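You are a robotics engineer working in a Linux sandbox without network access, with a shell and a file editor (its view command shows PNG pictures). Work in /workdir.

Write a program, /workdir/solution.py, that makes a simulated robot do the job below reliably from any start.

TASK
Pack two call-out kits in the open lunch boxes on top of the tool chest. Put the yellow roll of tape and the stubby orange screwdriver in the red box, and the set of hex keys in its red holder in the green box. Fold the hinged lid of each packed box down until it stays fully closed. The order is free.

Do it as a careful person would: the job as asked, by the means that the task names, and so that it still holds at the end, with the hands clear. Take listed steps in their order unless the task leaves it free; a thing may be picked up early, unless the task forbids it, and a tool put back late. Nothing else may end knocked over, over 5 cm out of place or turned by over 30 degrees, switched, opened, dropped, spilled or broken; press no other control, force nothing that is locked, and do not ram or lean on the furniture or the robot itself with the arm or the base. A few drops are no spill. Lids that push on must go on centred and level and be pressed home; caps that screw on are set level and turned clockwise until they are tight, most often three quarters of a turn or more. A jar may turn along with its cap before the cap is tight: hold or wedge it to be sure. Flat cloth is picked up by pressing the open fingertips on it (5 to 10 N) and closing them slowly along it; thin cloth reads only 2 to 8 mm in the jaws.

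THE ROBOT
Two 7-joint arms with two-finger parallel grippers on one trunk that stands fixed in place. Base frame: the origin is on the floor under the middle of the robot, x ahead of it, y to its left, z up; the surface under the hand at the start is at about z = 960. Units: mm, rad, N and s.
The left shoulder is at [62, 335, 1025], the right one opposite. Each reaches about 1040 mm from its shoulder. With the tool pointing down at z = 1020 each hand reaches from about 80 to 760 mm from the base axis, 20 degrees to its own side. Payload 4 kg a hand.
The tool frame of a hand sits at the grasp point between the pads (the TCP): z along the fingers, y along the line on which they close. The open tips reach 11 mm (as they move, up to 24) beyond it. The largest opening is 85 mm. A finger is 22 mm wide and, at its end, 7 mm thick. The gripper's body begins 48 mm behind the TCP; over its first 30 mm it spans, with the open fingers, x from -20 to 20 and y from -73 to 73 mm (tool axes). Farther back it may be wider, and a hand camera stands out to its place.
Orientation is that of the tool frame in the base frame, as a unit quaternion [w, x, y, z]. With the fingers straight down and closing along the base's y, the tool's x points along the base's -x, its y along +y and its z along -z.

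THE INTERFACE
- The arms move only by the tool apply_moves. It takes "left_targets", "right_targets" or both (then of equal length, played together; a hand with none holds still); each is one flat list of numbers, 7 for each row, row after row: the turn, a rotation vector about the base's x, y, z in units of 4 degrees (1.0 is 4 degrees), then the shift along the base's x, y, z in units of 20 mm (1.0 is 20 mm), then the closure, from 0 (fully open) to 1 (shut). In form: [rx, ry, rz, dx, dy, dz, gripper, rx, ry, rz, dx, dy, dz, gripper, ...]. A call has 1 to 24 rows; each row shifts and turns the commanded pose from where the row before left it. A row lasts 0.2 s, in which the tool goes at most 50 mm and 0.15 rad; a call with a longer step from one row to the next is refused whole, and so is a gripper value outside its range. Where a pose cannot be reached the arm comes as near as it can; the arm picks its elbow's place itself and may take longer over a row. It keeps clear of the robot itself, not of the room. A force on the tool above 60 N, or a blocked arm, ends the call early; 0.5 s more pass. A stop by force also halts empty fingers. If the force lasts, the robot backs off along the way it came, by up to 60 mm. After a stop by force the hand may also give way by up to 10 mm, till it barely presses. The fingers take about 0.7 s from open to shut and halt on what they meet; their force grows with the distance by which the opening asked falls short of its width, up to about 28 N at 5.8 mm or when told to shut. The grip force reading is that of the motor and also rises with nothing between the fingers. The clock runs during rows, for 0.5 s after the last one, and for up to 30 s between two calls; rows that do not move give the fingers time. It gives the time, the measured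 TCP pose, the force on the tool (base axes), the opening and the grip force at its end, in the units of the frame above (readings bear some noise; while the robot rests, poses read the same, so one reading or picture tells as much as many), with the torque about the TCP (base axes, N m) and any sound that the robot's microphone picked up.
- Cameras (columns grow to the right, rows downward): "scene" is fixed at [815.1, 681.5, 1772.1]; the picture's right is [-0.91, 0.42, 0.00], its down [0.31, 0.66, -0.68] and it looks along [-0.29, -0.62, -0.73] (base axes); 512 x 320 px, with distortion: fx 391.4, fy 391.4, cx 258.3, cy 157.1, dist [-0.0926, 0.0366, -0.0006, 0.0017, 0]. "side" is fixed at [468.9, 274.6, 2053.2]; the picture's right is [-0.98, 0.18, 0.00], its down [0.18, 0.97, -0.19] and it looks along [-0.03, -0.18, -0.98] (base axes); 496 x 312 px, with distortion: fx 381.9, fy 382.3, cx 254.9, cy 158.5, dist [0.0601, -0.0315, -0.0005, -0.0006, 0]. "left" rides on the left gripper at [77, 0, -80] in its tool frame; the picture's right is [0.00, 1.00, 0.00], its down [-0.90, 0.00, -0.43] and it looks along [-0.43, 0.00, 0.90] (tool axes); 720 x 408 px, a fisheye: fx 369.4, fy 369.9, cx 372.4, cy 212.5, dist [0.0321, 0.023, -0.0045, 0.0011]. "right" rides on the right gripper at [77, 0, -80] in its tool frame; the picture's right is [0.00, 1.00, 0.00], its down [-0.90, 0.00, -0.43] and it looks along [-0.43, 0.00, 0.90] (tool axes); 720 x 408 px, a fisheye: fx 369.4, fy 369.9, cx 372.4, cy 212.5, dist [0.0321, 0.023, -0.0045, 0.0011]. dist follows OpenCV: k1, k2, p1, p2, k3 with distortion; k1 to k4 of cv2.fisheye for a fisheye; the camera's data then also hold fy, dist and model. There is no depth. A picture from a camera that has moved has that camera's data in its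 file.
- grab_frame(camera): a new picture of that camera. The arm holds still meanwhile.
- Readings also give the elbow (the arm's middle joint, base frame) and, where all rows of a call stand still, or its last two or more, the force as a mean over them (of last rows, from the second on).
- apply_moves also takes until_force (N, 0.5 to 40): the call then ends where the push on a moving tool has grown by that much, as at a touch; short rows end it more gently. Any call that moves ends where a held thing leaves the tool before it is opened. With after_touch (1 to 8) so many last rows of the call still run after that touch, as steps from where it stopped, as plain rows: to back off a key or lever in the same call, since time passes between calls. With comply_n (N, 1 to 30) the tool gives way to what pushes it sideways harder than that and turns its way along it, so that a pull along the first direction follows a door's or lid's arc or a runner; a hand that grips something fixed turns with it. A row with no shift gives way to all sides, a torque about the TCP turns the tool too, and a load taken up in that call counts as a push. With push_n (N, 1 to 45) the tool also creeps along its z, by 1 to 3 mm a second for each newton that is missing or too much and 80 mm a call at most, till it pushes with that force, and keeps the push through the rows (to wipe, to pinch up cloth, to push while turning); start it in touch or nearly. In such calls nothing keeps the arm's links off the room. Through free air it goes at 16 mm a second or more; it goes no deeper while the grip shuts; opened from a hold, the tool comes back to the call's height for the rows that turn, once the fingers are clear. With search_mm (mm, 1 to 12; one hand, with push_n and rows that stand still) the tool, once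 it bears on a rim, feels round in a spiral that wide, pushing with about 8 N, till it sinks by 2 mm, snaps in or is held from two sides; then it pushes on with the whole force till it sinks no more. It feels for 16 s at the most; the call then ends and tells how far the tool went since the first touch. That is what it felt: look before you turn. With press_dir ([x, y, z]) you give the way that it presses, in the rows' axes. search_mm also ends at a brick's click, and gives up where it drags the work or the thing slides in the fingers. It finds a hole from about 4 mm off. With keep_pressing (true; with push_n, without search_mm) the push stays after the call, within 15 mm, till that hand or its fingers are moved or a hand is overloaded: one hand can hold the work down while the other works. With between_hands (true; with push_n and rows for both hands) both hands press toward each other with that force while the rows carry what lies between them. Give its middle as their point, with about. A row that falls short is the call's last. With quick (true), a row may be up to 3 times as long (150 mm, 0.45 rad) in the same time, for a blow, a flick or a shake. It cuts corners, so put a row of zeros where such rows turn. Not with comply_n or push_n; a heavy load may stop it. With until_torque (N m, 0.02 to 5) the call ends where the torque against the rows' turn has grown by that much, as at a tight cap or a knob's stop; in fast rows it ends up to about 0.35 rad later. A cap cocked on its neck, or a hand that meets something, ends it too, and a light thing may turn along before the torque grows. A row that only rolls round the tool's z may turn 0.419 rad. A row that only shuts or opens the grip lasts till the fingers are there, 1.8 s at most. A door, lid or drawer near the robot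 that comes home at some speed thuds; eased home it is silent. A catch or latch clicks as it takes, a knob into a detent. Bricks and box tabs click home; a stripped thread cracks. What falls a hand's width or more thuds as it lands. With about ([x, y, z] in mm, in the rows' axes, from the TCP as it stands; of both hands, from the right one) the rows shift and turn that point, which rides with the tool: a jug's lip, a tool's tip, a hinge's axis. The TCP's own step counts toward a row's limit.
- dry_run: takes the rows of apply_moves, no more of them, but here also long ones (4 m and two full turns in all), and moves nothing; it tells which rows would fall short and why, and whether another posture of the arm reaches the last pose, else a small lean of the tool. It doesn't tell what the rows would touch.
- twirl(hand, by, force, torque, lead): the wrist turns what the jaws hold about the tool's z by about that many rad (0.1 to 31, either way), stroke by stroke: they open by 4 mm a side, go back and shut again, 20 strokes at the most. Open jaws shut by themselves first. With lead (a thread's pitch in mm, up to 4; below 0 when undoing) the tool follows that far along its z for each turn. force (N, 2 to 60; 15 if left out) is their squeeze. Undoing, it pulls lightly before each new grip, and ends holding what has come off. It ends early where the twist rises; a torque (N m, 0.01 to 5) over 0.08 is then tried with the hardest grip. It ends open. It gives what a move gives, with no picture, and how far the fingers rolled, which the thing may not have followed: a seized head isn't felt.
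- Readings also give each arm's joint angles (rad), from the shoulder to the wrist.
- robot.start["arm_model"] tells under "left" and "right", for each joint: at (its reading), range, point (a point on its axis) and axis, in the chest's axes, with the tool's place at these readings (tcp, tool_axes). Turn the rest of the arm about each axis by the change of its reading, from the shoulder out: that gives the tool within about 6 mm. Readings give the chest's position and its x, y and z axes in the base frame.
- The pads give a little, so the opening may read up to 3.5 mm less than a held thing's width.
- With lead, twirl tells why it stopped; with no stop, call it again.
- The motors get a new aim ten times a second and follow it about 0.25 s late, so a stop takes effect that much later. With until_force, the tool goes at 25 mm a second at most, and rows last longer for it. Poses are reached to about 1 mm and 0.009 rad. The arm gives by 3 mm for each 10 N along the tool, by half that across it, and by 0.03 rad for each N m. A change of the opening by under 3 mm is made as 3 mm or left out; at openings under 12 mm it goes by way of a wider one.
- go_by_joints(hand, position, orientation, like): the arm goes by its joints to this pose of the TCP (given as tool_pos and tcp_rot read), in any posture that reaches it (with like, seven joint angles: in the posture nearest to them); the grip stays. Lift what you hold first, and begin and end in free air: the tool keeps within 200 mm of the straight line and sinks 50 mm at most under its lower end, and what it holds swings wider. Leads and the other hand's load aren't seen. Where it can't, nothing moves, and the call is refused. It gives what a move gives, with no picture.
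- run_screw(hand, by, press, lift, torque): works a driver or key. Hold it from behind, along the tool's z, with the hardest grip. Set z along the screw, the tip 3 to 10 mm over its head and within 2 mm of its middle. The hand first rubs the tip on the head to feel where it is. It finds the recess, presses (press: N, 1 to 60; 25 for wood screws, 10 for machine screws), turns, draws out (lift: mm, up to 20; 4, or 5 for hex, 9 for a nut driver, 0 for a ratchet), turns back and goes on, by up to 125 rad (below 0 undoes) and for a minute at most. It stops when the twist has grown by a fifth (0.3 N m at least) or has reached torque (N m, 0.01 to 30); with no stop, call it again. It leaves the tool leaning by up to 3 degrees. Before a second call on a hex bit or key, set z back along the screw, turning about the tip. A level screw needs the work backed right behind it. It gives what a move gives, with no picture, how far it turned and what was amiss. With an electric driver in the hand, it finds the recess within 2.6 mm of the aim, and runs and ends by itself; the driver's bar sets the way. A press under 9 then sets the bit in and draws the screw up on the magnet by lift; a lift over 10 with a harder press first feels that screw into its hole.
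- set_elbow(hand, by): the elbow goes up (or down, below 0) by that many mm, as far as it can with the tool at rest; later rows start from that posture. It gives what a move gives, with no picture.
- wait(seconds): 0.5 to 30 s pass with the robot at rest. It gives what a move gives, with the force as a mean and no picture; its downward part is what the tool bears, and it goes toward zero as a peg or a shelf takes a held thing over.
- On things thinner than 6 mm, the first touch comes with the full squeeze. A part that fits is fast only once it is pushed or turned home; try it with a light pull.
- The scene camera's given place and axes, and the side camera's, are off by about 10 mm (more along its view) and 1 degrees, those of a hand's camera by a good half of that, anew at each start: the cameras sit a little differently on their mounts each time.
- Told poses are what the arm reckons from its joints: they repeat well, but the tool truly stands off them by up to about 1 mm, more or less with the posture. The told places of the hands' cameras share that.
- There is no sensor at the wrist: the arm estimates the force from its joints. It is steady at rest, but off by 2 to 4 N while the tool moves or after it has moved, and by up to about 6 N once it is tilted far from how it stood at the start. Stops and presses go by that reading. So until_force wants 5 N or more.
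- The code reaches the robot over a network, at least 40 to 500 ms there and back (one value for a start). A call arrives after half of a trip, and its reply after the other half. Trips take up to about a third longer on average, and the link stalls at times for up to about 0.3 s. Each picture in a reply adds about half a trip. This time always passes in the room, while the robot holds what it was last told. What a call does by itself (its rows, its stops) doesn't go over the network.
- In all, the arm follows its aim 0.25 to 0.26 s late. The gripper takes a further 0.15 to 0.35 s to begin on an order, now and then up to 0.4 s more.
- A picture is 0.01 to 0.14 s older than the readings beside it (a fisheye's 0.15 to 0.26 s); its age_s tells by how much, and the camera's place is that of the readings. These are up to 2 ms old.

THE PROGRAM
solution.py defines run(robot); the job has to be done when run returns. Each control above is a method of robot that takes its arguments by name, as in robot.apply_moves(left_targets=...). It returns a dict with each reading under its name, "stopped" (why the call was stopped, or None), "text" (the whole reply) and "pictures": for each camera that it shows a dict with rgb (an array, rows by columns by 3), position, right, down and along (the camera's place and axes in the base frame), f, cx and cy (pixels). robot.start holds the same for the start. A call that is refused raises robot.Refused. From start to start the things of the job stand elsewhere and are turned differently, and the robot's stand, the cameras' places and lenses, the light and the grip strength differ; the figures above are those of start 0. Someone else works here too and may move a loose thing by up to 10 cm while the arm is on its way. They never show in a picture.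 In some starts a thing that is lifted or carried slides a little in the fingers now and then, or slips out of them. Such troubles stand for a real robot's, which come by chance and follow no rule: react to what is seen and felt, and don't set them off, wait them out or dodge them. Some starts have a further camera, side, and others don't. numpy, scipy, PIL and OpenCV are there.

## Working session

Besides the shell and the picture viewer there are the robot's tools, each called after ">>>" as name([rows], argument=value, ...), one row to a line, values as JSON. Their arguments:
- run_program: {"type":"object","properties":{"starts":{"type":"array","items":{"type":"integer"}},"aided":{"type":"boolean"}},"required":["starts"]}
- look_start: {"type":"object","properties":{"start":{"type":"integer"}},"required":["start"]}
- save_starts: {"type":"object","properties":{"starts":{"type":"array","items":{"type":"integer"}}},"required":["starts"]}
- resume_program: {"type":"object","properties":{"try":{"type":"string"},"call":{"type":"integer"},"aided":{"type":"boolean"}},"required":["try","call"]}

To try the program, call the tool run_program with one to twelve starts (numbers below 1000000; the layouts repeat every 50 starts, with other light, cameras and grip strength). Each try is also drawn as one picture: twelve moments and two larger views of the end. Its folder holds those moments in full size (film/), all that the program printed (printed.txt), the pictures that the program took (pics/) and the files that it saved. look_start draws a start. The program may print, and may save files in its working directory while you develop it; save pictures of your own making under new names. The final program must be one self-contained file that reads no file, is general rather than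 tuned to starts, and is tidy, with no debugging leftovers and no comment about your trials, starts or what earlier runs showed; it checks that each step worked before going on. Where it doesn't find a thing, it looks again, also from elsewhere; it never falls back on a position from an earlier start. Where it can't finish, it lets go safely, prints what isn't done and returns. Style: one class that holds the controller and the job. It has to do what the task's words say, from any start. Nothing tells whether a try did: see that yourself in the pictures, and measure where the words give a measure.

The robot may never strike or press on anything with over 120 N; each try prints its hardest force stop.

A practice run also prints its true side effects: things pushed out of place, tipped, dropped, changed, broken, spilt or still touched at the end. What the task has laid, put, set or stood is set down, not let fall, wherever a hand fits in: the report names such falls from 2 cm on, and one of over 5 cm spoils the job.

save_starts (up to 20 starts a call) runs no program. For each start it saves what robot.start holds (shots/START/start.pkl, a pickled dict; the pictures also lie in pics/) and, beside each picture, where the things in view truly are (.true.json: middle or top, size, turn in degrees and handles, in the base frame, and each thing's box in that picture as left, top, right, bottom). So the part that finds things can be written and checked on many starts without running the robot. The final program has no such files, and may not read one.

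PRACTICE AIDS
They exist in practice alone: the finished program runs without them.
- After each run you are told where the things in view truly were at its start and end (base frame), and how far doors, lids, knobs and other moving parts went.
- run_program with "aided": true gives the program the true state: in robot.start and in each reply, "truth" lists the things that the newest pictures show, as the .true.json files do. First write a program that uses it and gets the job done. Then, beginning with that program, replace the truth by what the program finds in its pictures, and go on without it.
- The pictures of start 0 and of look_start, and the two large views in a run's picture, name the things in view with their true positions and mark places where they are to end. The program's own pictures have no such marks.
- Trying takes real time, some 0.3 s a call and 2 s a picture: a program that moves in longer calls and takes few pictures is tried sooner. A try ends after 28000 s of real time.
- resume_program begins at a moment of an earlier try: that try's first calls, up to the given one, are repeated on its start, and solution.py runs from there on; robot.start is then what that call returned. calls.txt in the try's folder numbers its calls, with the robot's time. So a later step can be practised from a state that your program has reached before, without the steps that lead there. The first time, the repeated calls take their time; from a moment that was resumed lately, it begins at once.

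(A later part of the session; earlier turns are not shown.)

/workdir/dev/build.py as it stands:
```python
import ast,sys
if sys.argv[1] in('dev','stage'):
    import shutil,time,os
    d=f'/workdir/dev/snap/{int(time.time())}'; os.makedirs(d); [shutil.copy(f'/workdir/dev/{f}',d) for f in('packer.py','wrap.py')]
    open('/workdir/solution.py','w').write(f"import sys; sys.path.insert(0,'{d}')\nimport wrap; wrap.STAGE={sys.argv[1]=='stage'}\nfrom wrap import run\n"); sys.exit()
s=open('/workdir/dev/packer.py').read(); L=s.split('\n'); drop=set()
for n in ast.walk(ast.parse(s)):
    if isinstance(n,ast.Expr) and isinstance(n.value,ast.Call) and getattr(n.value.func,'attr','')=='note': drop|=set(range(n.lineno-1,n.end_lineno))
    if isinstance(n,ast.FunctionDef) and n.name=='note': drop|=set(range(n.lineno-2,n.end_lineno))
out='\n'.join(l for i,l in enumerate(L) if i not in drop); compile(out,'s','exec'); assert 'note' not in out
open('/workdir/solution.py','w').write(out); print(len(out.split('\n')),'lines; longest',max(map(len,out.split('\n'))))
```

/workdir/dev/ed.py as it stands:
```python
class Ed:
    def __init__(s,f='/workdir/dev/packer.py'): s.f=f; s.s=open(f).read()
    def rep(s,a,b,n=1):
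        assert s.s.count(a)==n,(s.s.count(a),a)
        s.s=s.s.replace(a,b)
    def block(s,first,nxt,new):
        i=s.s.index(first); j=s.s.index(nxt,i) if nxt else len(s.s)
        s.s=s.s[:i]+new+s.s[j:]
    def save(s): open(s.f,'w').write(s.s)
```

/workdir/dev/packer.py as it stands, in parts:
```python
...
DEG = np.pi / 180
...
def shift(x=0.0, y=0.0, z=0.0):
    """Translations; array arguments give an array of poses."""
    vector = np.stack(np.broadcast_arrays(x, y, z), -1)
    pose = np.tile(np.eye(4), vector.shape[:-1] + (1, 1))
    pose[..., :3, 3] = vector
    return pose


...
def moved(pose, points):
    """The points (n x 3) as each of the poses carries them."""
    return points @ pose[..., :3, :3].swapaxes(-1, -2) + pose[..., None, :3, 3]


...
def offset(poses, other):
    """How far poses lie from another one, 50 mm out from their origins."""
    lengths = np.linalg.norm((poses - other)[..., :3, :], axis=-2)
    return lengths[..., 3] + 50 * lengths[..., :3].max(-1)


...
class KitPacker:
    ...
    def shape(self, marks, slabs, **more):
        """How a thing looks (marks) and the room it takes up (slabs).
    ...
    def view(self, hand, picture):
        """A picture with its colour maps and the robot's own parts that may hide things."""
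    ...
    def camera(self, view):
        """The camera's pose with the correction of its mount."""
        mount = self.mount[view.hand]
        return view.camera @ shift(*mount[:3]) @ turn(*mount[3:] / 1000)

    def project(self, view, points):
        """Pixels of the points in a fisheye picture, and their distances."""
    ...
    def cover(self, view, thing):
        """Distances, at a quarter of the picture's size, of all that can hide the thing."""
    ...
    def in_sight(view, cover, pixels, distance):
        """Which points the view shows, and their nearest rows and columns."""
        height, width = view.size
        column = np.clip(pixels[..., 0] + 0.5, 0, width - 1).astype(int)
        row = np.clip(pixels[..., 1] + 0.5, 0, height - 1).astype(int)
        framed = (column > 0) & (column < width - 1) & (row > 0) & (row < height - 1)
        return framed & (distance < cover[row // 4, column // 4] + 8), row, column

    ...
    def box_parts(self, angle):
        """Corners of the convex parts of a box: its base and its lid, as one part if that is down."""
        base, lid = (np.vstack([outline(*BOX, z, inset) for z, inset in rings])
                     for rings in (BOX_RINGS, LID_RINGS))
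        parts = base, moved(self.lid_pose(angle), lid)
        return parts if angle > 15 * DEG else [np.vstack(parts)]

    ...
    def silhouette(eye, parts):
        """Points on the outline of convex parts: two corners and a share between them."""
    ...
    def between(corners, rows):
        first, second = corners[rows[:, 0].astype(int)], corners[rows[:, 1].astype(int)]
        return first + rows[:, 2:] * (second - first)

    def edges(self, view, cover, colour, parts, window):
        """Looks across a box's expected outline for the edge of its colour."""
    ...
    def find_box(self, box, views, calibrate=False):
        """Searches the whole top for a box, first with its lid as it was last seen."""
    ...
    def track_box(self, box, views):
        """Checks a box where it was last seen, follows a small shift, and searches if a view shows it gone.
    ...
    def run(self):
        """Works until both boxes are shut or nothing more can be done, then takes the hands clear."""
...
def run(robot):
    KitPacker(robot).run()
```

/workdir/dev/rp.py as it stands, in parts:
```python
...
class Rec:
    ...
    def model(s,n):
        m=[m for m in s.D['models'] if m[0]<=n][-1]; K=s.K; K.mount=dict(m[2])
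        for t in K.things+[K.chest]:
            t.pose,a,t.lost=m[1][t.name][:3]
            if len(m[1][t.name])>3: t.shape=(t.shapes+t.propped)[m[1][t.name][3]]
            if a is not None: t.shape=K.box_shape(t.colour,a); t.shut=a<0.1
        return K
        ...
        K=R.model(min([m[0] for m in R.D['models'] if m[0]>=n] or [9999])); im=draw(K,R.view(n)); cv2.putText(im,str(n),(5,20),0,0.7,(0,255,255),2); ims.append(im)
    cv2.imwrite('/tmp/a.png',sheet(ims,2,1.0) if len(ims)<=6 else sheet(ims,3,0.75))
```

>>> run_program(starts=[85,86,88,89,503,509,512,519,521,528], aided=true)

```text
start 85: the program ran to its end; ended at 411 s after 225 calls; force stops 0; side effects: none; picture: runs/029_start85/film.png
truly, at the start (base frame, mm): insulating tape middle [441.0, 240.0, 969.0], turned 169.0 degrees; lunch box middle [691.0, 246.0, 981.0], turned 175.0 degrees; stubby screwdriver middle [520.0, -76.0, 976.0], turned -143.0 degrees; lunch box lid middle [682.0, 135.0, 1070.0], turned to 105.0 degrees (shut 0.0, open 105.0); hex key set middle [554.0, -196.0, 974.0], turned 166.0 degrees; lunch box middle [722.0, -47.0, 981.0], turned 13.0 degrees; second lunch box lid middle [698.0, 62.0, 1070.0], turned to 105.0 degrees (shut 0.0, open 105.0); top tool chest drawer middle [511.0, 0.0, 872.0], slid to 0.0 (shut 0.0, open 375.0)
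truly, at the end (base frame, mm): insulating tape middle [734.0, 233.0, 973.0], turned 89.0 degrees; lunch box middle [691.0, 246.0, 981.0], turned 175.0 degrees; stubby screwdriver middle [644.0, 240.0, 980.0], turned -139.0 degrees; lunch box lid middle [691.0, 249.0, 1027.0], turned to -0.0 degrees (shut 0.0, open 105.0); hex key set middle [711.0, -49.0, 978.0], turned -168.0 degrees; lunch box middle [722.0, -47.0, 981.0], turned 13.0 degrees; second lunch box lid middle [723.0, -50.0, 1027.0], turned to -0.0 degrees (shut 0.0, open 105.0)
truly, parts that move: lunch box lid turns from 0 (shut) to 105 (open) degrees: 105 at the start, -0 to 105 on the way, -0 at the end; second lunch box lid turns from 0 (shut) to 105 (open) degrees: 105 at the start, -0 to 105 on the way, -0 at the end; top tool chest drawer slides from 0 (shut) to 375 (open) mm: 0 at the start, 0 to 0 on the way, 0 at the end; top left relay cabinet drawer slides from 0 (shut) to 125 (open) mm: 0 at the start, 0 to 0 on the way, 0 at the end; second left relay cabinet drawer slides from 0 (shut) to 125 (open) mm: 0 at the start, 0 to 0 on the way, 0 at the end; top second relay cabinet drawer slides from 0 (shut) to 125 (open) mm: 0 at the start, 0 to 0 on the way, 0 at the end; shredder lid turns from 0 (shut) to 92 (open) degrees: -0 at the start, -0 to -0 on the way, -0 at the end
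Both kits are packed and shut.
shut [True, True] t 410.7

start 86: the program ran to its end; ended at 326 s after 167 calls; force stops 0; side effects: none; picture: runs/029_start86/film.png
truly, at the start (base frame, mm): insulating tape middle [511.0, 125.0, 969.0], turned 108.0 degrees; lunch box middle [692.0, 148.0, 981.0], turned 127.0 degrees; stubby screwdriver middle [498.0, -82.0, 976.0], turned 19.0 degrees; lunch box lid middle [603.0, 80.0, 1070.0], turned to 105.0 degrees (shut 0.0, open 105.0); hex key set middle [518.0, -226.0, 974.0], turned 93.0 degrees; lunch box middle [765.0, -217.0, 981.0], turned -25.0 degrees; second lunch box lid middle [811.0, -115.0, 1070.0], turned to 105.0 degrees (shut 0.0, open 105.0); top tool chest drawer middle [561.0, -50.0, 872.0], slid to 0.0 (shut 0.0, open 375.0)
truly, at the end (base frame, mm): insulating tape middle [711.0, 107.0, 973.0], turned 7.0 degrees; lunch box middle [692.0, 148.0, 981.0], turned 127.0 degrees; stubby screwdriver middle [654.0, 175.0, 980.0], turned 172.0 degrees; lunch box lid middle [694.0, 150.0, 1027.0], turned to -0.0 degrees (shut 0.0, open 105.0); hex key set middle [755.0, -213.0, 978.0], turned -25.0 degrees; lunch box middle [765.0, -217.0, 981.0], turned -25.0 degrees; second lunch box lid middle [764.0, -220.0, 1027.0], turned to -0.0 degrees (shut 0.0, open 105.0)
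truly, parts that move: lunch box lid turns from 0 (shut) to 105 (open) degrees: 105 at the start, -0 to 105 on the way, -0 at the end; second lunch box lid turns from 0 (shut) to 105 (open) degrees: 105 at the start, -0 to 105 on the way, -0 at the end; top tool chest drawer slides from 0 (shut) to 375 (open) mm: 0 at the start, 0 to 0 on the way, 0 at the end; second tool chest drawer slides from 0 (shut) to 375 (open) mm: 0 at the start, 0 to 0 on the way, 0 at the end; top left relay cabinet drawer slides from 0 (shut) to 125 (open) mm: 0 at the start, 0 to 0 on the way, 0 at the end; top second relay cabinet drawer slides from 0 (shut) to 125 (open) mm: 0 at the start, 0 to 0 on the way, 0 at the end; shredder lid turns from 0 (shut) to 92 (open) degrees: -0 at the start, -0 to -0 on the way, -0 at the end; second left relay cabinet drawer slides from 0 (shut) to 125 (open) mm: 0 at the start, 0 to 0 on the way, 0 at the end
Setback: the hex key set is not where it was.
Both kits are packed and shut.
shut [True, True] t 325.8

start 88: the program ran to its end; ended at 377 s after 185 calls; force stops 0; side effects: none; picture: runs/029_start88/film.png
truly, at the start (base frame, mm): insulating tape middle [533.0, 258.0, 969.0], turned 72.0 degrees; lunch box middle [700.0, 259.0, 981.0], turned 0.0 degrees; stubby screwdriver middle [572.0, 131.0, 976.0], turned -3.0 degrees; lunch box lid middle [700.0, 371.0, 1070.0], turned to 105.0 degrees (shut 0.0, open 105.0); hex key set middle [522.0, -199.0, 974.0], turned -90.0 degrees; lunch box middle [781.0, -177.0, 981.0], turned -81.0 degrees; second lunch box lid middle [892.0, -160.0, 1070.0], turned to 105.0 degrees (shut 0.0, open 105.0)
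truly, at the end (base frame, mm): insulating tape middle [748.0, 246.0, 973.0], turned 1.0 degrees; lunch box middle [701.0, 259.0, 981.0], turned 0.0 degrees; stubby screwdriver middle [689.0, 280.0, 980.0], turned 31.0 degrees; lunch box lid middle [701.0, 256.0, 1027.0], turned to -0.0 degrees (shut 0.0, open 105.0); hex key set middle [777.0, -144.0, 978.0], turned -126.0 degrees; lunch box middle [782.0, -177.0, 981.0], turned -81.0 degrees; second lunch box lid middle [779.0, -178.0, 1027.0], turned to -0.0 degrees (shut 0.0, open 105.0)
truly, parts that move: lunch box lid turns from 0 (shut) to 105 (open) degrees: 105 at the start, -0 to 105 on the way, -0 at the end; second lunch box lid turns from 0 (shut) to 105 (open) degrees: 105 at the start, -0 to 105 on the way, -0 at the end; top tool chest drawer slides from 0 (shut) to 375 (open) mm: 0 at the start, 0 to 0 on the way, 0 at the end; top left relay cabinet drawer slides from 0 (shut) to 125 (open) mm: 0 at the start, 0 to 0 on the way, 0 at the end; second left relay cabinet drawer slides from 0 (shut) to 125 (open) mm: 0 at the start, 0 to 0 on the way, 0 at the end; label printer lid turns from 0 (shut) to 92 (open) degrees: -0 at the start, -0 to -0 on the way, -0 at the end; shredder lid turns from 0 (shut) to 92 (open) degrees: -0 at the start, -0 to -0 on the way, -0 at the end; top second relay cabinet drawer slides from 0 (shut) to 125 (open) mm: 0 at the start, 0 to 0 on the way, 0 at the end
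Setback: the tape slipped out of the fingers.
Both kits are packed and shut.
shut [True, True] t 377.3

start 89: the program ran to its end; ended at 295 s after 147 calls; force stops 0; side effects: none; picture: runs/029_start89/film.png
truly, at the start (base frame, mm): insulating tape middle [521.0, 328.0, 969.0], turned 38.0 degrees; lunch box middle [718.0, 201.0, 981.0], turned -57.0 degrees; stubby screwdriver middle [606.0, 10.0, 976.0], turned 91.0 degrees; lunch box lid middle [812.0, 262.0, 1070.0], turned to 105.0 degrees (shut 0.0, open 105.0); hex key set middle [491.0, 88.0, 974.0], turned 149.0 degrees; lunch box middle [745.0, -172.0, 981.0], turned -90.0 degrees; second lunch box lid middle [857.0, -172.0, 1070.0], turned to 105.0 degrees (shut 0.0, open 105.0); top tool chest drawer middle [511.0, 50.0, 872.0], slid to 0.0 (shut 0.0, open 375.0)
truly, at the end (base frame, mm): insulating tape middle [752.0, 170.0, 973.0], turned -50.0 degrees; lunch box middle [718.0, 201.0, 981.0], turned -57.0 degrees; stubby screwdriver middle [685.0, 234.0, 980.0], turned 167.0 degrees; lunch box lid middle [716.0, 199.0, 1027.0], turned to -0.0 degrees (shut 0.0, open 105.0); hex key set middle [744.0, -182.0, 978.0], turned -119.0 degrees; lunch box middle [745.0, -172.0, 981.0], turned -90.0 degrees; second lunch box lid middle [742.0, -172.0, 1027.0], turned to -0.0 degrees (shut 0.0, open 105.0)
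truly, parts that move: lunch box lid turns from 0 (shut) to 105 (open) degrees: 105 at the start, -0 to 105 on the way, -0 at the end; second lunch box lid turns from 0 (shut) to 105 (open) degrees: 105 at the start, -0 to 105 on the way, -0 at the end; top tool chest drawer slides from 0 (shut) to 375 (open) mm: 0 at the start, 0 to 0 on the way, 0 at the end; shredder lid turns from 0 (shut) to 92 (open) degrees: -0 at the start, -0 to -0 on the way, -0 at the end; top left relay cabinet drawer slides from 0 (shut) to 125 (open) mm: 0 at the start, 0 to 0 on the way, 0 at the end; top second relay cabinet drawer slides from 0 (shut) to 125 (open) mm: 0 at the start, 0 to 0 on the way, 0 at the end; label printer lid turns from 0 (shut) to 92 (open) degrees: -0 at the start, -0 to -0 on the way, -0 at the end; label print key slides from 0 (shut) to 4 (open) mm: -0 at the start, -0 to -0 on the way, -0 at the end
Both kits are packed and shut.
shut [True, True] t 295.2

start 503: the program ran to its end; ended at 281 s after 145 calls; force stops 0; side effects: none; picture: runs/029_start503/film.png
truly, at the start (base frame, mm): insulating tape middle [732.0, 241.0, 969.0], turned 30.0 degrees; lunch box middle [758.0, 61.0, 981.0], turned -3.0 degrees; stubby screwdriver middle [580.0, -41.0, 976.0], turned -138.0 degrees; lunch box lid middle [764.0, 173.0, 1070.0], turned to 105.0 degrees (shut 0.0, open 105.0); hex key set middle [515.0, -225.0, 974.0], turned 145.0 degrees; lunch box middle [774.0, -191.0, 981.0], turned 153.0 degrees; second lunch box lid middle [722.0, -290.0, 1070.0], turned to 105.0 degrees (shut 0.0, open 105.0); top tool chest drawer middle [561.0, -50.0, 872.0], slid to 0.0 (shut 0.0, open 375.0)
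truly, at the end (base frame, mm): insulating tape middle [800.0, 50.0, 973.0], turned 87.0 degrees; lunch box middle [759.0, 61.0, 981.0], turned -3.0 degrees; stubby screwdriver middle [710.0, 65.0, 980.0], turned 132.0 degrees; lunch box lid middle [758.0, 58.0, 1027.0], turned to -0.0 degrees (shut 0.0, open 105.0); hex key set middle [762.0, -184.0, 978.0], turned 153.0 degrees; lunch box middle [774.0, -191.0, 981.0], turned 153.0 degrees; second lunch box lid middle [775.0, -189.0, 1027.0], turned to -0.0 degrees (shut 0.0, open 105.0)
truly, parts that move: lunch box lid turns from 0 (shut) to 105 (open) degrees: 105 at the start, -0 to 105 on the way, -0 at the end; second lunch box lid turns from 0 (shut) to 105 (open) degrees: 105 at the start, -0 to 105 on the way, -0 at the end; top tool chest drawer slides from 0 (shut) to 375 (open) mm: 0 at the start, 0 to 0 on the way, 0 at the end; second tool chest drawer slides from 0 (shut) to 375 (open) mm: 0 at the start, 0 to 0 on the way, 0 at the end; third tool chest drawer slides from 0 (shut) to 375 (open) mm: 0 at the start, 0 to 0 on the way, 0 at the end; top left relay cabinet drawer slides from 0 (shut) to 125 (open) mm: 0 at the start, 0 to 0 on the way, 0 at the end; fourth tool chest drawer slides from 0 (shut) to 375 (open) mm: 0 at the start, 0 to 0 on the way, 0 at the end; second left relay cabinet drawer slides from 0 (shut) to 125 (open) mm: 0 at the start, 0 to 0 on the way, 0 at the end
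Both kits are packed and shut.
shut [True, True] t 280.9

start 509: the program ran to its end; ended at 433 s after 221 calls; force stops 0; side effects: none; picture: runs/029_start509/film.png
truly, at the start (base frame, mm): insulating tape middle [526.0, 184.0, 969.0], turned 66.0 degrees; lunch box middle [774.0, 216.0, 981.0], turned -6.0 degrees; stubby screwdriver middle [765.0, -7.0, 976.0], turned 159.0 degrees; lunch box lid middle [786.0, 327.0, 1070.0], turned to 105.0 degrees (shut 0.0, open 105.0); hex key set middle [504.0, -124.0, 974.0], turned 113.0 degrees; lunch box middle [736.0, -196.0, 981.0], turned 121.0 degrees; second lunch box lid middle [640.0, -254.0, 1070.0], turned to 105.0 degrees (shut 0.0, open 105.0)
truly, at the end (base frame, mm): insulating tape middle [815.0, 200.0, 973.0], turned 15.0 degrees; lunch box middle [774.0, 216.0, 981.0], turned -6.0 degrees; stubby screwdriver middle [725.0, 210.0, 980.0], turned -143.0 degrees; lunch box lid middle [774.0, 213.0, 1027.0], turned to -0.0 degrees (shut 0.0, open 105.0); hex key set middle [734.0, -194.0, 978.0], turned -45.0 degrees; lunch box middle [736.0, -196.0, 981.0], turned 121.0 degrees; second lunch box lid middle [738.0, -195.0, 1027.0], turned to -0.0 degrees (shut 0.0, open 105.0)
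truly, parts that move: lunch box lid turns from 0 (shut) to 105 (open) degrees: 105 at the start, -0 to 105 on the way, -0 at the end; second lunch box lid turns from 0 (shut) to 105 (open) degrees: 105 at the start, -0 to 105 on the way, -0 at the end; top tool chest drawer slides from 0 (shut) to 375 (open) mm: 0 at the start, 0 to 0 on the way, 0 at the end; second tool chest drawer slides from 0 (shut) to 375 (open) mm: 0 at the start, 0 to 0 on the way, 0 at the end; top left relay cabinet drawer slides from 0 (shut) to 125 (open) mm: 0 at the start, 0 to 0 on the way, 0 at the end; second left relay cabinet drawer slides from 0 (shut) to 125 (open) mm: 0 at the start, 0 to 0 on the way, 0 at the end; top second relay cabinet drawer slides from 0 (shut) to 125 (open) mm: 0 at the start, 0 to 0 on the way, 0 at the end; label printer lid turns from 0 (shut) to 92 (open) degrees: -0 at the start, -0 to -0 on the way, -0 at the end
Setback: the green box is not where it was.
Setback: the hex key set is not where it was.
Setback: the hex key set is not where it was.
Both kits are packed and shut.
shut [True, True] t 432.5

start 512: the program ran to its end; ended at 308 s after 149 calls; force stops 0; side effects: none; picture: runs/029_start512/film.png
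truly, at the start (base frame, mm): insulating tape middle [497.0, 259.0, 969.0], turned 3.0 degrees; lunch box middle [679.0, 235.0, 981.0], turned 161.0 degrees; stubby screwdriver middle [491.0, 74.0, 976.0], turned -20.0 degrees; lunch box lid middle [642.0, 129.0, 1070.0], turned to 105.0 degrees (shut 0.0, open 105.0); hex key set middle [478.0, -166.0, 974.0], turned -142.0 degrees; lunch box middle [657.0, -139.0, 981.0], turned 119.0 degrees; second lunch box lid middle [559.0, -194.0, 1070.0], turned to 105.0 degrees (shut 0.0, open 105.0); top tool chest drawer middle [511.0, 0.0, 872.0], slid to 0.0 (shut 0.0, open 375.0)
truly, at the end (base frame, mm): insulating tape middle [635.0, 248.0, 973.0], turned 13.0 degrees; lunch box middle [679.0, 235.0, 981.0], turned 161.0 degrees; stubby screwdriver middle [724.0, 229.0, 980.0], turned 28.0 degrees; lunch box lid middle [680.0, 237.0, 1027.0], turned to -0.0 degrees (shut 0.0, open 105.0); hex key set middle [653.0, -132.0, 978.0], turned 119.0 degrees; lunch box middle [657.0, -139.0, 981.0], turned 119.0 degrees; second lunch box lid middle [659.0, -138.0, 1027.0], turned to -0.0 degrees (shut 0.0, open 105.0)
truly, parts that move: lunch box lid turns from 0 (shut) to 105 (open) degrees: 105 at the start, -0 to 105 on the way, -0 at the end; second lunch box lid turns from 0 (shut) to 105 (open) degrees: 105 at the start, -0 to 105 on the way, -0 at the end; top tool chest drawer slides from 0 (shut) to 375 (open) mm: 0 at the start, 0 to 0 on the way, 0 at the end; second tool chest drawer slides from 0 (shut) to 375 (open) mm: 0 at the start, 0 to 0 on the way, 0 at the end; third tool chest drawer slides from 0 (shut) to 375 (open) mm: 0 at the start, 0 to 0 on the way, 0 at the end; top left relay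 cabinet drawer slides from 0 (shut) to 125 (open) mm: 0 at the start, 0 to 0 on the way, 0 at the end; second left relay cabinet drawer slides from 0 (shut) to 125 (open) mm: 0 at the start, 0 to 0 on the way, 0 at the end
Both kits are packed and shut.
shut [True, True] t 307.8

start 519: the program ran to its end; ended at 349 s after 188 calls; force stops 0; side effects: none; picture: runs/029_start519/film.png
truly, at the start (base frame, mm): insulating tape middle [469.0, 257.0, 969.0], turned 113.0 degrees; lunch box middle [683.0, 236.0, 981.0], turned 128.0 degrees; stubby screwdriver middle [491.0, 146.0, 976.0], turned 22.0 degrees; lunch box lid middle [595.0, 167.0, 1070.0], turned to 105.0 degrees (shut 0.0, open 105.0); hex key set middle [573.0, -41.0, 974.0], turned 96.0 degrees; lunch box middle [770.0, -145.0, 981.0], turned 50.0 degrees; second lunch box lid middle [684.0, -73.0, 1070.0], turned to 105.0 degrees (shut 0.0, open 105.0)
truly, at the end (base frame, mm): insulating tape middle [718.0, 203.0, 973.0], turned 82.0 degrees; lunch box middle [683.0, 236.0, 981.0], turned 128.0 degrees; stubby screwdriver middle [659.0, 274.0, 980.0], turned 86.0 degrees; lunch box lid middle [685.0, 237.0, 1027.0], turned to -0.0 degrees (shut 0.0, open 105.0); hex key set middle [770.0, -146.0, 978.0], turned 49.0 degrees; lunch box middle [770.0, -145.0, 981.0], turned 50.0 degrees; second lunch box lid middle [772.0, -147.0, 1027.0], turned to -0.0 degrees (shut 0.0, open 105.0)
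truly, parts that move: lunch box lid turns from 0 (shut) to 105 (open) degrees: 105 at the start, -0 to 105 on the way, -0 at the end; second lunch box lid turns from 0 (shut) to 105 (open) degrees: 105 at the start, -0 to 105 on the way, -0 at the end; top tool chest drawer slides from 0 (shut) to 375 (open) mm: 0 at the start, 0 to 0 on the way, 0 at the end; top left relay cabinet drawer slides from 0 (shut) to 125 (open) mm: 0 at the start, 0 to 0 on the way, 0 at the end; second left relay cabinet drawer slides from 0 (shut) to 125 (open) mm: 0 at the start, 0 to 0 on the way, 0 at the end; top second relay cabinet drawer slides from 0 (shut) to 125 (open) mm: 0 at the start, 0 to 0 on the way, 0 at the end; second second relay cabinet drawer slides from 0 (shut) to 125 (open) mm: 0 at the start, 0 to 0 on the way, 0 at the end; label printer lid turns from 0 (shut) to 92 (open) degrees: -0 at the start, -0 to -0 on the way, -0 at the end
Setback: the hex key set slipped out of the fingers.
Both kits are packed and shut.
shut [True, True] t 349.1

start 521: the program ran to its end; ended at 413 s after 191 calls; force stops 0; side effects: none; picture: runs/029_start521/film.png
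truly, at the start (base frame, mm): insulating tape middle [497.0, 152.0, 969.0], turned 127.0 degrees; lunch box middle [683.0, 239.0, 981.0], turned 20.0 degrees; stubby screwdriver middle [476.0, 2.0, 976.0], turned -14.0 degrees; lunch box lid middle [645.0, 344.0, 1070.0], turned to 105.0 degrees (shut 0.0, open 105.0); hex key set middle [453.0, -147.0, 974.0], turned 145.0 degrees; lunch box middle [714.0, -216.0, 981.0], turned -102.0 degrees; second lunch box lid middle [823.0, -239.0, 1070.0], turned to 105.0 degrees (shut 0.0, open 105.0); top tool chest drawer middle [511.0, 0.0, 872.0], slid to 0.0 (shut 0.0, open 375.0)
truly, at the end (base frame, mm): insulating tape middle [729.0, 243.0, 973.0], turned 106.0 degrees; lunch box middle [683.0, 239.0, 981.0], turned 20.0 degrees; stubby screwdriver middle [645.0, 212.0, 980.0], turned -114.0 degrees; lunch box lid middle [684.0, 236.0, 1027.0], turned to -0.0 degrees (shut 0.0, open 105.0); hex key set middle [712.0, -227.0, 978.0], turned -132.0 degrees; lunch box middle [714.0, -217.0, 981.0], turned -102.0 degrees; second lunch box lid middle [711.0, -216.0, 1027.0], turned to -0.0 degrees (shut 0.0, open 105.0)
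truly, parts that move: lunch box lid turns from 0 (shut) to 105 (open) degrees: 105 at the start, -0 to 105 on the way, -0 at the end; second lunch box lid turns from 0 (shut) to 105 (open) degrees: 105 at the start, -0 to 105 on the way, -0 at the end; top tool chest drawer slides from 0 (shut) to 375 (open) mm: 0 at the start, 0 to 0 on the way, 0 at the end; second tool chest drawer slides from 0 (shut) to 375 (open) mm: 0 at the start, 0 to 0 on the way, 0 at the end; third tool chest drawer slides from 0 (shut) to 375 (open) mm: 0 at the start, 0 to 0 on the way, 0 at the end; fourth tool chest drawer slides from 0 (shut) to 375 (open) mm: 0 at the start, 0 to 0 on the way, 0 at the end; top left relay cabinet drawer slides from 0 (shut) to 125 (open) mm: 0 at the start, 0 to 0 on the way, 0 at the end; top second relay cabinet drawer slides from 0 (shut) to 125 (open) mm: 0 at the start, 0 to 0 on the way, 0 at the end
Setback: the hex key set slipped out of the fingers.
Both kits are packed and shut.
shut [True, True] t 412.8

start 528: the program ran to its end; ended at 325 s after 176 calls; force stops 0; side effects: none; picture: runs/029_start528/film.png
truly, at the start (base frame, mm): insulating tape middle [586.0, 196.0, 969.0], turned -82.0 degrees; lunch box middle [758.0, 192.0, 981.0], turned -164.0 degrees; stubby screwdriver middle [560.0, 101.0, 976.0], turned -151.0 degrees; lunch box lid middle [788.0, 84.0, 1070.0], turned to 105.0 degrees (shut 0.0, open 105.0); hex key set middle [507.0, -28.0, 974.0], turned -29.0 degrees; lunch box middle [629.0, -246.0, 981.0], turned -117.0 degrees; second lunch box lid middle [728.0, -297.0, 1070.0], turned to 105.0 degrees (shut 0.0, open 105.0); top tool chest drawer middle [561.0, -50.0, 872.0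], slid to 0.0 (shut 0.0, open 375.0)
truly, at the end (base frame, mm): insulating tape middle [802.0, 193.0, 973.0], turned -141.0 degrees; lunch box middle [758.0, 192.0, 981.0], turned -164.0 degrees; stubby screwdriver middle [711.0, 189.0, 980.0], turned 150.0 degrees; lunch box lid middle [758.0, 194.0, 1027.0], turned to -0.0 degrees (shut 0.0, open 105.0); hex key set middle [630.0, -245.0, 978.0], turned 63.0 degrees; lunch box middle [629.0, -246.0, 981.0], turned -117.0 degrees; second lunch box lid middle [627.0, -245.0, 1027.0], turned to -0.0 degrees (shut 0.0, open 105.0)
truly, parts that move: lunch box lid turns from 0 (shut) to 105 (open) degrees: 105 at the start, -0 to 105 on the way, -0 at the end; second lunch box lid turns from 0 (shut) to 105 (open) degrees: 105 at the start, -0 to 105 on the way, -0 at the end; top tool chest drawer slides from 0 (shut) to 375 (open) mm: 0 at the start, 0 to 0 on the way, 0 at the end; top second relay cabinet drawer slides from 0 (shut) to 125 (open) mm: 0 at the start, 0 to 0 on the way, 0 at the end; top third relay cabinet drawer slides from 0 (shut) to 125 (open) mm: 0 at the start, 0 to 0 on the way, 0 at the end; top left relay cabinet drawer slides from 0 (shut) to 125 (open) mm: 0 at the start, 0 to 0 on the way, 0 at the end; second left relay cabinet drawer slides from 0 (shut) to 125 (open) mm: 0 at the start, 0 to 0 on the way, 0 at the end; second second relay cabinet drawer slides from 0 (shut) to 125 (open) mm: 0 at the start, 0 to 0 on the way, 0 at the end
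Setback: the hex key set is not where it was.
Both kits are packed and shut.
shut [True, True] t 325.2
```

```bash
cd /workdir/dev; grep -v -e " mv " -e "route" -e "track socket" -e "track tape" -e "track screw" -e "track red" ../runs/029_start509/log.txt | cut -c1-210 | sed -n 1,75p
```

```text
 21    47s    search red box 0.89 104.67
 21    47s    search green box 0.94 104.54
 21    47s    track green box 595 [ 66  36  22 128  41 100 127 103] [ 64  36  22 116  41 100 127 103] [2 0 0 0 0 0 0 0] [ 734. -196.  960.] 104.86
 21    47s    search tape 0.92 1.00 [525.4 184.5 960. ] h19/0.58 slant 0
 21    47s    search screwdriver 0.90 1.00 [762.5  -6.6 960. ] h33/0.58 slant 0
 21    47s    search hex key set 0.85 1.00 [ 502.5 -123.4  960. ] h28/0.45 slant 0
 21    47s    search socket 0.93 1.00 [779.6  83.6 960. ] h0/0.53 slant 0
 21    47s    err red b[-0.7 -0.9 -0.5] green[-2.  -0.1 -0.2] tape[-0.6  0.5 -0. ] screw[-2.5  0.4  1.3] hex k[-1.5  0.6  0.1] socke[-0.4 -0.4  0. ]
 21    47s  picking hex key set right 0 0.59 0.78 -30.00 0.00 0.00 68 [ 0.  0. 70.]
 27    71s    track green box 184 [132  71] [131  54] [ 0 17] [ 735.  -197.1  960. ] 105.04
 27    71s    search green box 0.83 105.58
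 27    71s    track hex key set 0.84 1.00 [ 504.7 -124.6  960. ] True 1.00
 27    71s    err red b[-0.7 -0.9 -0.5] green[-0.7 -1.2 -0.8] tape[-0.6  0.5 -0. ] screw[-2.5  0.4  1.3] hex k[ 0.7 -0.6  0.7] socke[-0.4 -0.4  0. ]
 31    76s    search green box 0.82 105.81
 31    76s    track hex key set 0.73 1.00 [ 505.8 -125.8  960. ] True 1.00
 31    76s    err red b[-0.7 -0.9 -0.5] green[-0.4 -1.  -0.8] tape[-0.6  0.5 -0. ] screw[-2.5  0.4  1.3] hex k[ 1.8 -1.8  0.1] socke[-0.4 -0.4  0. ]
 35    81s    search green box 0.88 105.59
 35    81s    track hex key set 0.45 1.00 [ 511.  -136.4  960. ] False 1.00
 35    81s    err red b[-0.7 -0.9 -0.5] green[-0.8 -0.1 -0.9] tape[-0.6  0.5 -0. ] screw[-2.5  0.4  1.3] hex k[ 1.8 -1.8  0.1] socke[-0.4 -0.4  0. ]
 36    86s  gripped hex key set 36.00
 37    88s  putting hex key set 0 0.80 [ 0.  0. 70.]
 41    95s    search green box 0.84 105.02
 41    95s    held [-0.4  1.8  0.1] {'size': [105.0, 36.0, 28.0], 'yaw': 135.0, 'tilt': 0}
 41    95s    err red b[-0.7 -0.9 -0.5] green[-1.   0.9  0. ] tape[-0.6  0.5 -0. ] screw[-2.5  0.4  1.3] hex k[ 0.4 -1.9 -0.4] socke[-0.4 -0.4  0. ]
 41    95s SETBACK RuntimeError('the green box is not where it was')
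 44    98s    search green box 0.84 105.01
 44    98s    held [-0.4  1.8  0.2] {'size': [105.0, 36.0, 28.0], 'yaw': 135.0, 'tilt': 0}
 44    98s    err red b[-0.7 -0.9 -0.5] green[-1.   0.9  0.1] tape[-0.6  0.5 -0. ] screw[-2.5  0.4  1.3] hex k[ 0.4 -1.9 -0.4] socke[-0.4 -0.4  0. ]
 44    98s  putting hex key set None 0.30 [ 0.  0. 70.]
 48   105s    search green box 0.89 105.41
 48   105s    held [-0.3  2.6  0.7] {'size': [105.0, 36.0, 28.0], 'yaw': 120.0, 'tilt': 0}
 48   105s    err red b[-0.7 -0.9 -0.5] green[-0.7 -0.8 -1. ] tape[-0.6  0.5 -0. ] screw[-2.5  0.4  1.3] hex k[ 0.3 -2.6 -0.2] socke[-0.4 -0.4  0. ]
 50   111s    !! apply_moves stopped: stopped in row 11 (right hand): the force on the tool changed by as much as was asked; the []
 50   114s    load at [536.3 -89.2 959.6] gap 36.00
 51   115s  touched -0.44
 56   121s    search green box 0.90 105.19
 56   121s    track hex key set 0.87 1.00 [536.8 -87.3 960. ] True 1.00
 56   121s    err red b[-0.7 -0.9 -0.5] green[-0.8 -1.  -0.9] tape[-0.6  0.5 -0. ] screw[-2.5  0.4  1.3] hex k[ 0.8 -0.3  0.6] socke[-0.4 -0.4  0. ]
 76   160s    search green box 0.94 104.89
 76   160s    track hex key set 0.91 1.00 [534.8 -86.7 960. ] True 1.00
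 76   160s    err red b[-0.7 -0.9 -0.5] green[-2.1  0.1 -0.2] tape[-0.1  1.  -0. ] screw[-2.7 -0.   0.7] hex k[-1.2  0.3  0.6] socke[-0.9  0.1  0. ]
 76   160s  picking hex key set right 0 0.54 0.69 28.00 0.00 0.00 68 [ 0.  0. 70.]
 83   178s    track green box 168 [131  39] [130  39] [0 0] [ 734.4 -195.9  960. ] 104.96
 83   178s    track hex key set 0.94 1.00 [533.9 -87.2 960. ] True 1.00
 83   178s    err red b[-0.7 -0.9 -0.5] green[-2.1  0.1 -0.2] tape[-0.1  1.  -0. ] screw[-2.7 -0.   0.7] hex k[-2.1 -0.2  0. ] socke[-0.9  0.1  0. ]
 87   183s    track green box 161 [131  31] [130  31] [0 0] [ 734.5 -195.9  960. ] 104.96
 87   183s    track hex key set 0.79 0.67 [505.1 -55.4 960. ] True 1.00
 87   183s    err red b[-0.7 -0.9 -0.5] green[-2.1  0.1 -0.2] tape[-0.1  1.  -0. ] screw[-2.7 -0.   0.7] hex k[ 4.1 -9.4 -1. ] socke[-0.9  0.1  0. ]
 87   183s SETBACK RuntimeError('the hex key set is not where it was')
 91   186s    track green box 168 [131  39] [130  39] [0 0] [ 734.5 -196.2  960. ] 105.01
 91   186s    track hex key set 0.94 0.69 [497.7 -43.5 960. ] False 0.81
 91   186s    err red b[-0.7 -0.9 -0.5] green[-2.1  0.1 -0.2] tape[-0.1  1.  -0. ] screw[-2.7 -0.   0.7] hex k[ 4.1 -9.4 -1. ] socke[-0.9  0.1  0. ]
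 91   186s  picking hex key set right 0 0.65 0.69 28.00 0.00 0.00 68 [ 0.  0. 70.]
 95   193s    track green box 161 [132  30] [131  30] [0 0] [ 734.6 -195.8  960. ] 104.98
 95   193s    track hex key set 0.95 1.00 [499.3 -46.6 960. ] True 1.00
 95   193s    err red b[-0.7 -0.9 -0.5] green[-2.1  0.1 -0.2] tape[-0.1  1.  -0. ] screw[-2.7 -0.   0.7] hex k[-1.7 -0.6 -0.5] socke[-0.9  0.1  0. ]
 95   193s SETBACK RuntimeError('the hex key set is not where it was')
 99   196s    track green box 161 [132  30] [131  30] [0 0] [ 734.5 -195.8  960. ] 104.98
 99   196s    track hex key set 0.95 1.00 [499.3 -46.6 960. ] False 1.00
 99   196s    err red b[-0.7 -0.9 -0.5] green[-2.1  0.1 -0.2] tape[-0.1  1.  -0. ] screw[-2.7 -0.   0.7] hex k[-1.7 -0.6 -0.5] socke[-0.9  0.1  0. ]
 99   196s  picking hex key set right 0 0.39 1.02 20.00 0.00 0.00 68 [ 0.  0. 70.]
104   210s    track green box 130 [131   0] [131   0] [0 0] [ 734.6 -194.6  960. ] 104.90
104   210s    track hex key set 0.94 1.00 [500.9 -46.3 960. ] True 1.00
104   210s    err red b[-0.7 -0.9 -0.5] green[-2.1  0.1 -0.2] tape[-0.1  1.  -0. ] screw[-2.7 -0.   0.7] hex k[-0.1 -0.3  0.6] socke[-0.9  0.1  0. ]
108   215s    track green box 131 [132   0] [131   0] [0 0] [ 734.8 -194.9  960. ] 104.92
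108   215s    track hex key set 0.95 1.00 [500.9 -46.3 960. ] True 1.00
108   215s    err red b[-0.7 -0.9 -0.5] green[-2.1  0.1 -0.2] tape[-0.1  1.  -0. ] screw[-2.7 -0.   0.7] hex k[-0.1 -0.3  1.1] socke[-0.9  0.1  0. ]
112   220s    track green box 130 [132   0] [131   0] [0 0] [ 734.7 -194.5  960. ] 104.91
112   220s    track hex key set 0.99 0.72 [507.2 -55.9 960. ] False 0.83
112   220s    err red b[-0.7 -0.9 -0.5] green[-2.1  0.1 -0.2] tape[-0.1  1.  -0. ] screw[-2.7 -0.   0.7] hex k[-0.1 -0.3  1.1] socke[-0.9  0.1  0. ]
113   223s  gripped hex key set 36.00
114   226s  putting hex key set 0 1.02 [-17.2  16.7  65.8]
119   236s    track green box 126 [96 38] [95 32] [0 0] [ 734.7 -195.9  960. ] 104.87
119   236s    held [1.1 0.3 0.2] {'size': [105.0, 36.0, 28.0], 'yaw': -45.0, 'tilt': 0}
119   236s    err red b[-0.7 -0.9 -0.5] green[-2.1  0.1 -0.2] tape[-0.1  1.  -0. ] screw[-2.7 -0.   0.7] hex k[-1.1 -0.3  0.6] socke[-0.9  0.1  0. ]
```

```bash
cd /workdir/dev; cat > t426.py <<'E'
from rp import *
R=Rec(sys.argv[1]); K=R.model(int(sys.argv[2])); b=K.boxes[int(sys.argv[3])]; ims=[]
for n in map(int,sys.argv[4:]):
    v=R.view(n); im=cv2.resize(v.picture['rgb'][:,:,::-1],None,fx=2,fy=2).copy()
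    parts=[moved(b.pose,p) for p in K.box_parts(b.shape.angle)]
    rows=K.silhouette(K.camera(v)[:3,3],parts); p0,d0=K.project(v,K.between(np.vstack(parts),rows)); vis=K.in_sight(v,K.cover(v,b),p0,d0)[0]
    for p in p0[vis]: cv2.circle(im,tuple(int(x*2) for x in p),4,(0,255,255),1)
    e=K.edges(v,K.cover(v,b),b.colour,parts,4); print(e.counts)
    for q in e.pixels: cv2.circle(im,tuple(int(x*2) for x in q),2,(255,0,255),-1)
    ims.append(im)
cv2.imwrite('/tmp/a.png',cv2.resize(np.vstack(ims),None,fx=.75,fy=.75,interpolation=cv2.INTER_AREA))
E
OMP_NUM_THREADS=1 python3 t426.py 029_start509 21 1 27; grep -n "def track_box" -A22 packer.py
```

```text
(np.int64(71), np.int64(54), np.int64(17))
671:    def track_box(self, box, views):
672-        """Checks a box where it was last seen, follows a small shift, and searches if a view shows it gone.
673-
674-        What a chance pair of views finds is only a guess, until a survey bears it out.
675-        """
676-        if not box.lost:
677-            pose, shape = box.pose, box.shape
678-            matched = self.fit_boxes([box], views, (2,), 0.3)[:, 1].sum()
679-            expected, found, blank = self.fit_boxes([box], views, (10, 6, 4), 0.3).T
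680-            self.note("track", box.name, matched, expected, found, blank, box.pose[:3, 3], box.shape.angle / DEG)
681-            gone = (blank > 0.15 * expected + 4).any()
682-            if gone or found.sum() < max(0.7 * expected.sum(), 1.1 * matched + 8, 24):
683-                box.pose, box.shape = pose, shape
684-            if not gone:
685-                return
686-        self.find_box(box, views)
687-        box.lost = box.lost or len(views) <= 2
688-
689-    # ------------------------------------------------------------------ the arms' shape
690-
691-    def tool(self, hand):
692-        w, x, y, z = self.state[hand + "_tcp_rot"]
693-        return shift(*self.state[hand + "_tool_pos"]) @ turn(*Rotation.from_quat([x, y, z, w]).as_rotvec())
```

View /tmp/a.png

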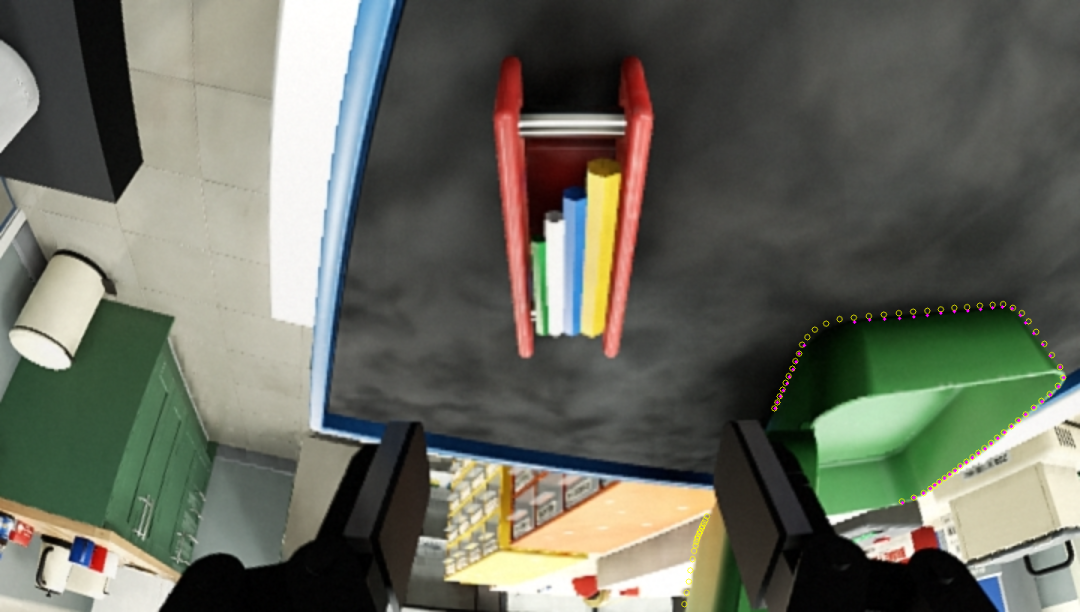

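```bash
cd /workdir/dev; cp packer.py packer_v6.py; python3 - <<'E'
from ed import Ed
e=Ed()
e.rep('''        What a chance pair of views finds is only a guess, until a survey bears it out.
        """
        if not box.lost:
            pose, shape = box.pose, box.shape
            matched''','''        A new place that a chance pair of views finds is only a guess, until a survey bears it out.
        """
        pose, shape, known = box.pose, box.shape, not box.lost
        if known:
            matched''')
e.rep('''        self.find_box(box, views)
        box.lost = box.lost or len(views) <= 2
''','''        self.find_box(box, views)
        if known and not box.lost and offset(box.pose, pose) < 5 and abs(box.shape.angle - shape.angle) < 3 * DEG:
            box.pose, box.shape = pose, shape
        elif len(views) <= 2:
            box.lost = True
''')
e.save()
E
cat bx.py
```

```text
from rp import *
import os
from multiprocessing import Pool
def one(run):
    R=Rec(run); out=[]; ns=[m[0] for m in R.D['models']]; notes=[]; R.K.note=lambda *a:notes.append(a); mine={}
    for prev,n in zip(ns,ns[1:]):
        ks=[k for k in R.pics if prev<k<=n]
        if len(ks) not in(2,6): continue
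        K=R.model(prev); before={b.name:(b.pose,b.shape) for b in K.boxes}
        K=R.model(n); views=[R.view(k) for k in ks]
        for b in K.boxes:
            if b.lost: continue
            T=[t for v in views for t in v.truth or [] if t['name']=='lunch box' and np.linalg.norm(b.pose[:2,3]-t['centre'][:2])<100]
            err=lambda P:np.linalg.norm(P[:2,3]-T[-1]['centre'][:2])+1.8*abs((np.degrees(np.arctan2(P[1,0],P[0,0]))-T[-1]['yaw']+180)%360-180) if T else -1
            old=err(b.pose); down=b.shape.angle<0.5; pose,shape=b.pose,b.shape
            b.pose,sh=mine.get(b.name,before[b.name]); b.shape=K.box_shape(b.colour,0) if down and sh.angle>0.5 else sh
            p0=b.pose; notes.clear(); K.track_box(b,views); mine[b.name]=b.pose,b.shape
            out.append((run,n,b.name,old,err(b.pose),b.pose is not p0,len(notes)>1,down,notes[0][2:6]))
            b.pose,b.shape,b.lost=pose,shape,False
    return out
if __name__=='__main__':
    runs=[os.path.basename(d) for p in('018','019','020','023','024','025') for d in sorted(glob.glob(f'/workdir/runs/{p}*'))]
    with Pool(2) as p: res=sum(p.map(one,runs,1),[])
    pickle.dump(res,open('/tmp/bx.pkl','wb')); r=np.array([x[3:7] for x in res if x[3]>=0],float)
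    print(len(res),'old',np.percentile(r[:,0],[50,90,99,100]),'new',np.percentile(r[:,1],[50,90,99,100]),'changed',r[:,2].sum(),'searches',r[:,3].sum())
    seen=set()
    for x in sorted(res,key=lambda x:-x[4]-100*x[6]):
        if (x[0],x[2]) not in seen and len(seen)<14: seen.add((x[0],x[2])); print(*map(fmt,x))
```

```bash
cd /workdir/dev; cat > bx2.py <<'E'
from rp import *
import os,collections
from multiprocessing import Pool
def one(run):
    R=Rec(run); out=[]; ns=sorted(set(m[0] for m in R.D['models'])); notes=[]; R.K.note=lambda *a:notes.append(a); rng=np.random.default_rng(len(run)+int(run[-2:]))
    pairs=[(n,ks) for prev,n in zip(ns,ns[1:]) for ks in [[k for k in R.pics if prev<k<=n]] if len(ks)==2]
    for i in rng.permutation(len(pairs))[:7]:
        n,ks=pairs[i]; K=R.model(n); views=[R.view(k) for k in ks]; b=K.boxes[rng.integers(2)]
        if b.lost: continue
        true=b.pose; a=rng.choice([0,np.pi,rng.uniform(0,6.28)]); r=rng.uniform(12,90)
        b.pose=wrong=true@shift(r*np.cos(a),r*np.sin(a)); notes.clear(); K.track_box(b,views)
        searched=len(notes)>1
        out.append(('lost' if b.lost else 'followed' if offset(b.pose,true)<6 else 'WRONGLY CONFIRMED' if searched else 'unnoticed',round(r)))
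    return out
if __name__=='__main__':
    R=Rec('029_start509'); K=R.model(21); b=K.boxes[1]; K.track_box(b,[R.view(26),R.view(27)]); print('509 lost:',b.lost)
    runs=[os.path.basename(d) for p in('024','026','029') for d in sorted(glob.glob(f'/workdir/runs/{p}*'))]
    with Pool(2) as p: res=sum(p.map(one,runs,1),[])
    for k in set(x[0] for x in res): print(k,len([x for x in res if x[0]==k]),sorted(x[1] for x in res if x[0]==k)[-12:])
E
OMP_NUM_THREADS=1 timeout 570 python3 bx2.py
```

```text
      track green box 184 [132  71] [131  54] [ 0 17] [ 735.  -197.1  960. ] 105.04
      search green box 0.83 105.58
509 lost: False
lost 86 [83, 84, 85, 85, 85, 86, 87, 87, 87, 88, 90, 90]
unnoticed 41 [71, 72, 75, 75, 77, 77, 77, 80, 82, 84, 85, 90]
followed 69 [43, 43, 46, 46, 46, 47, 49, 51, 55, 58, 58, 62]
```

```bash
cd /workdir/dev; python3 build.py dev
```

```text
(no output)
```

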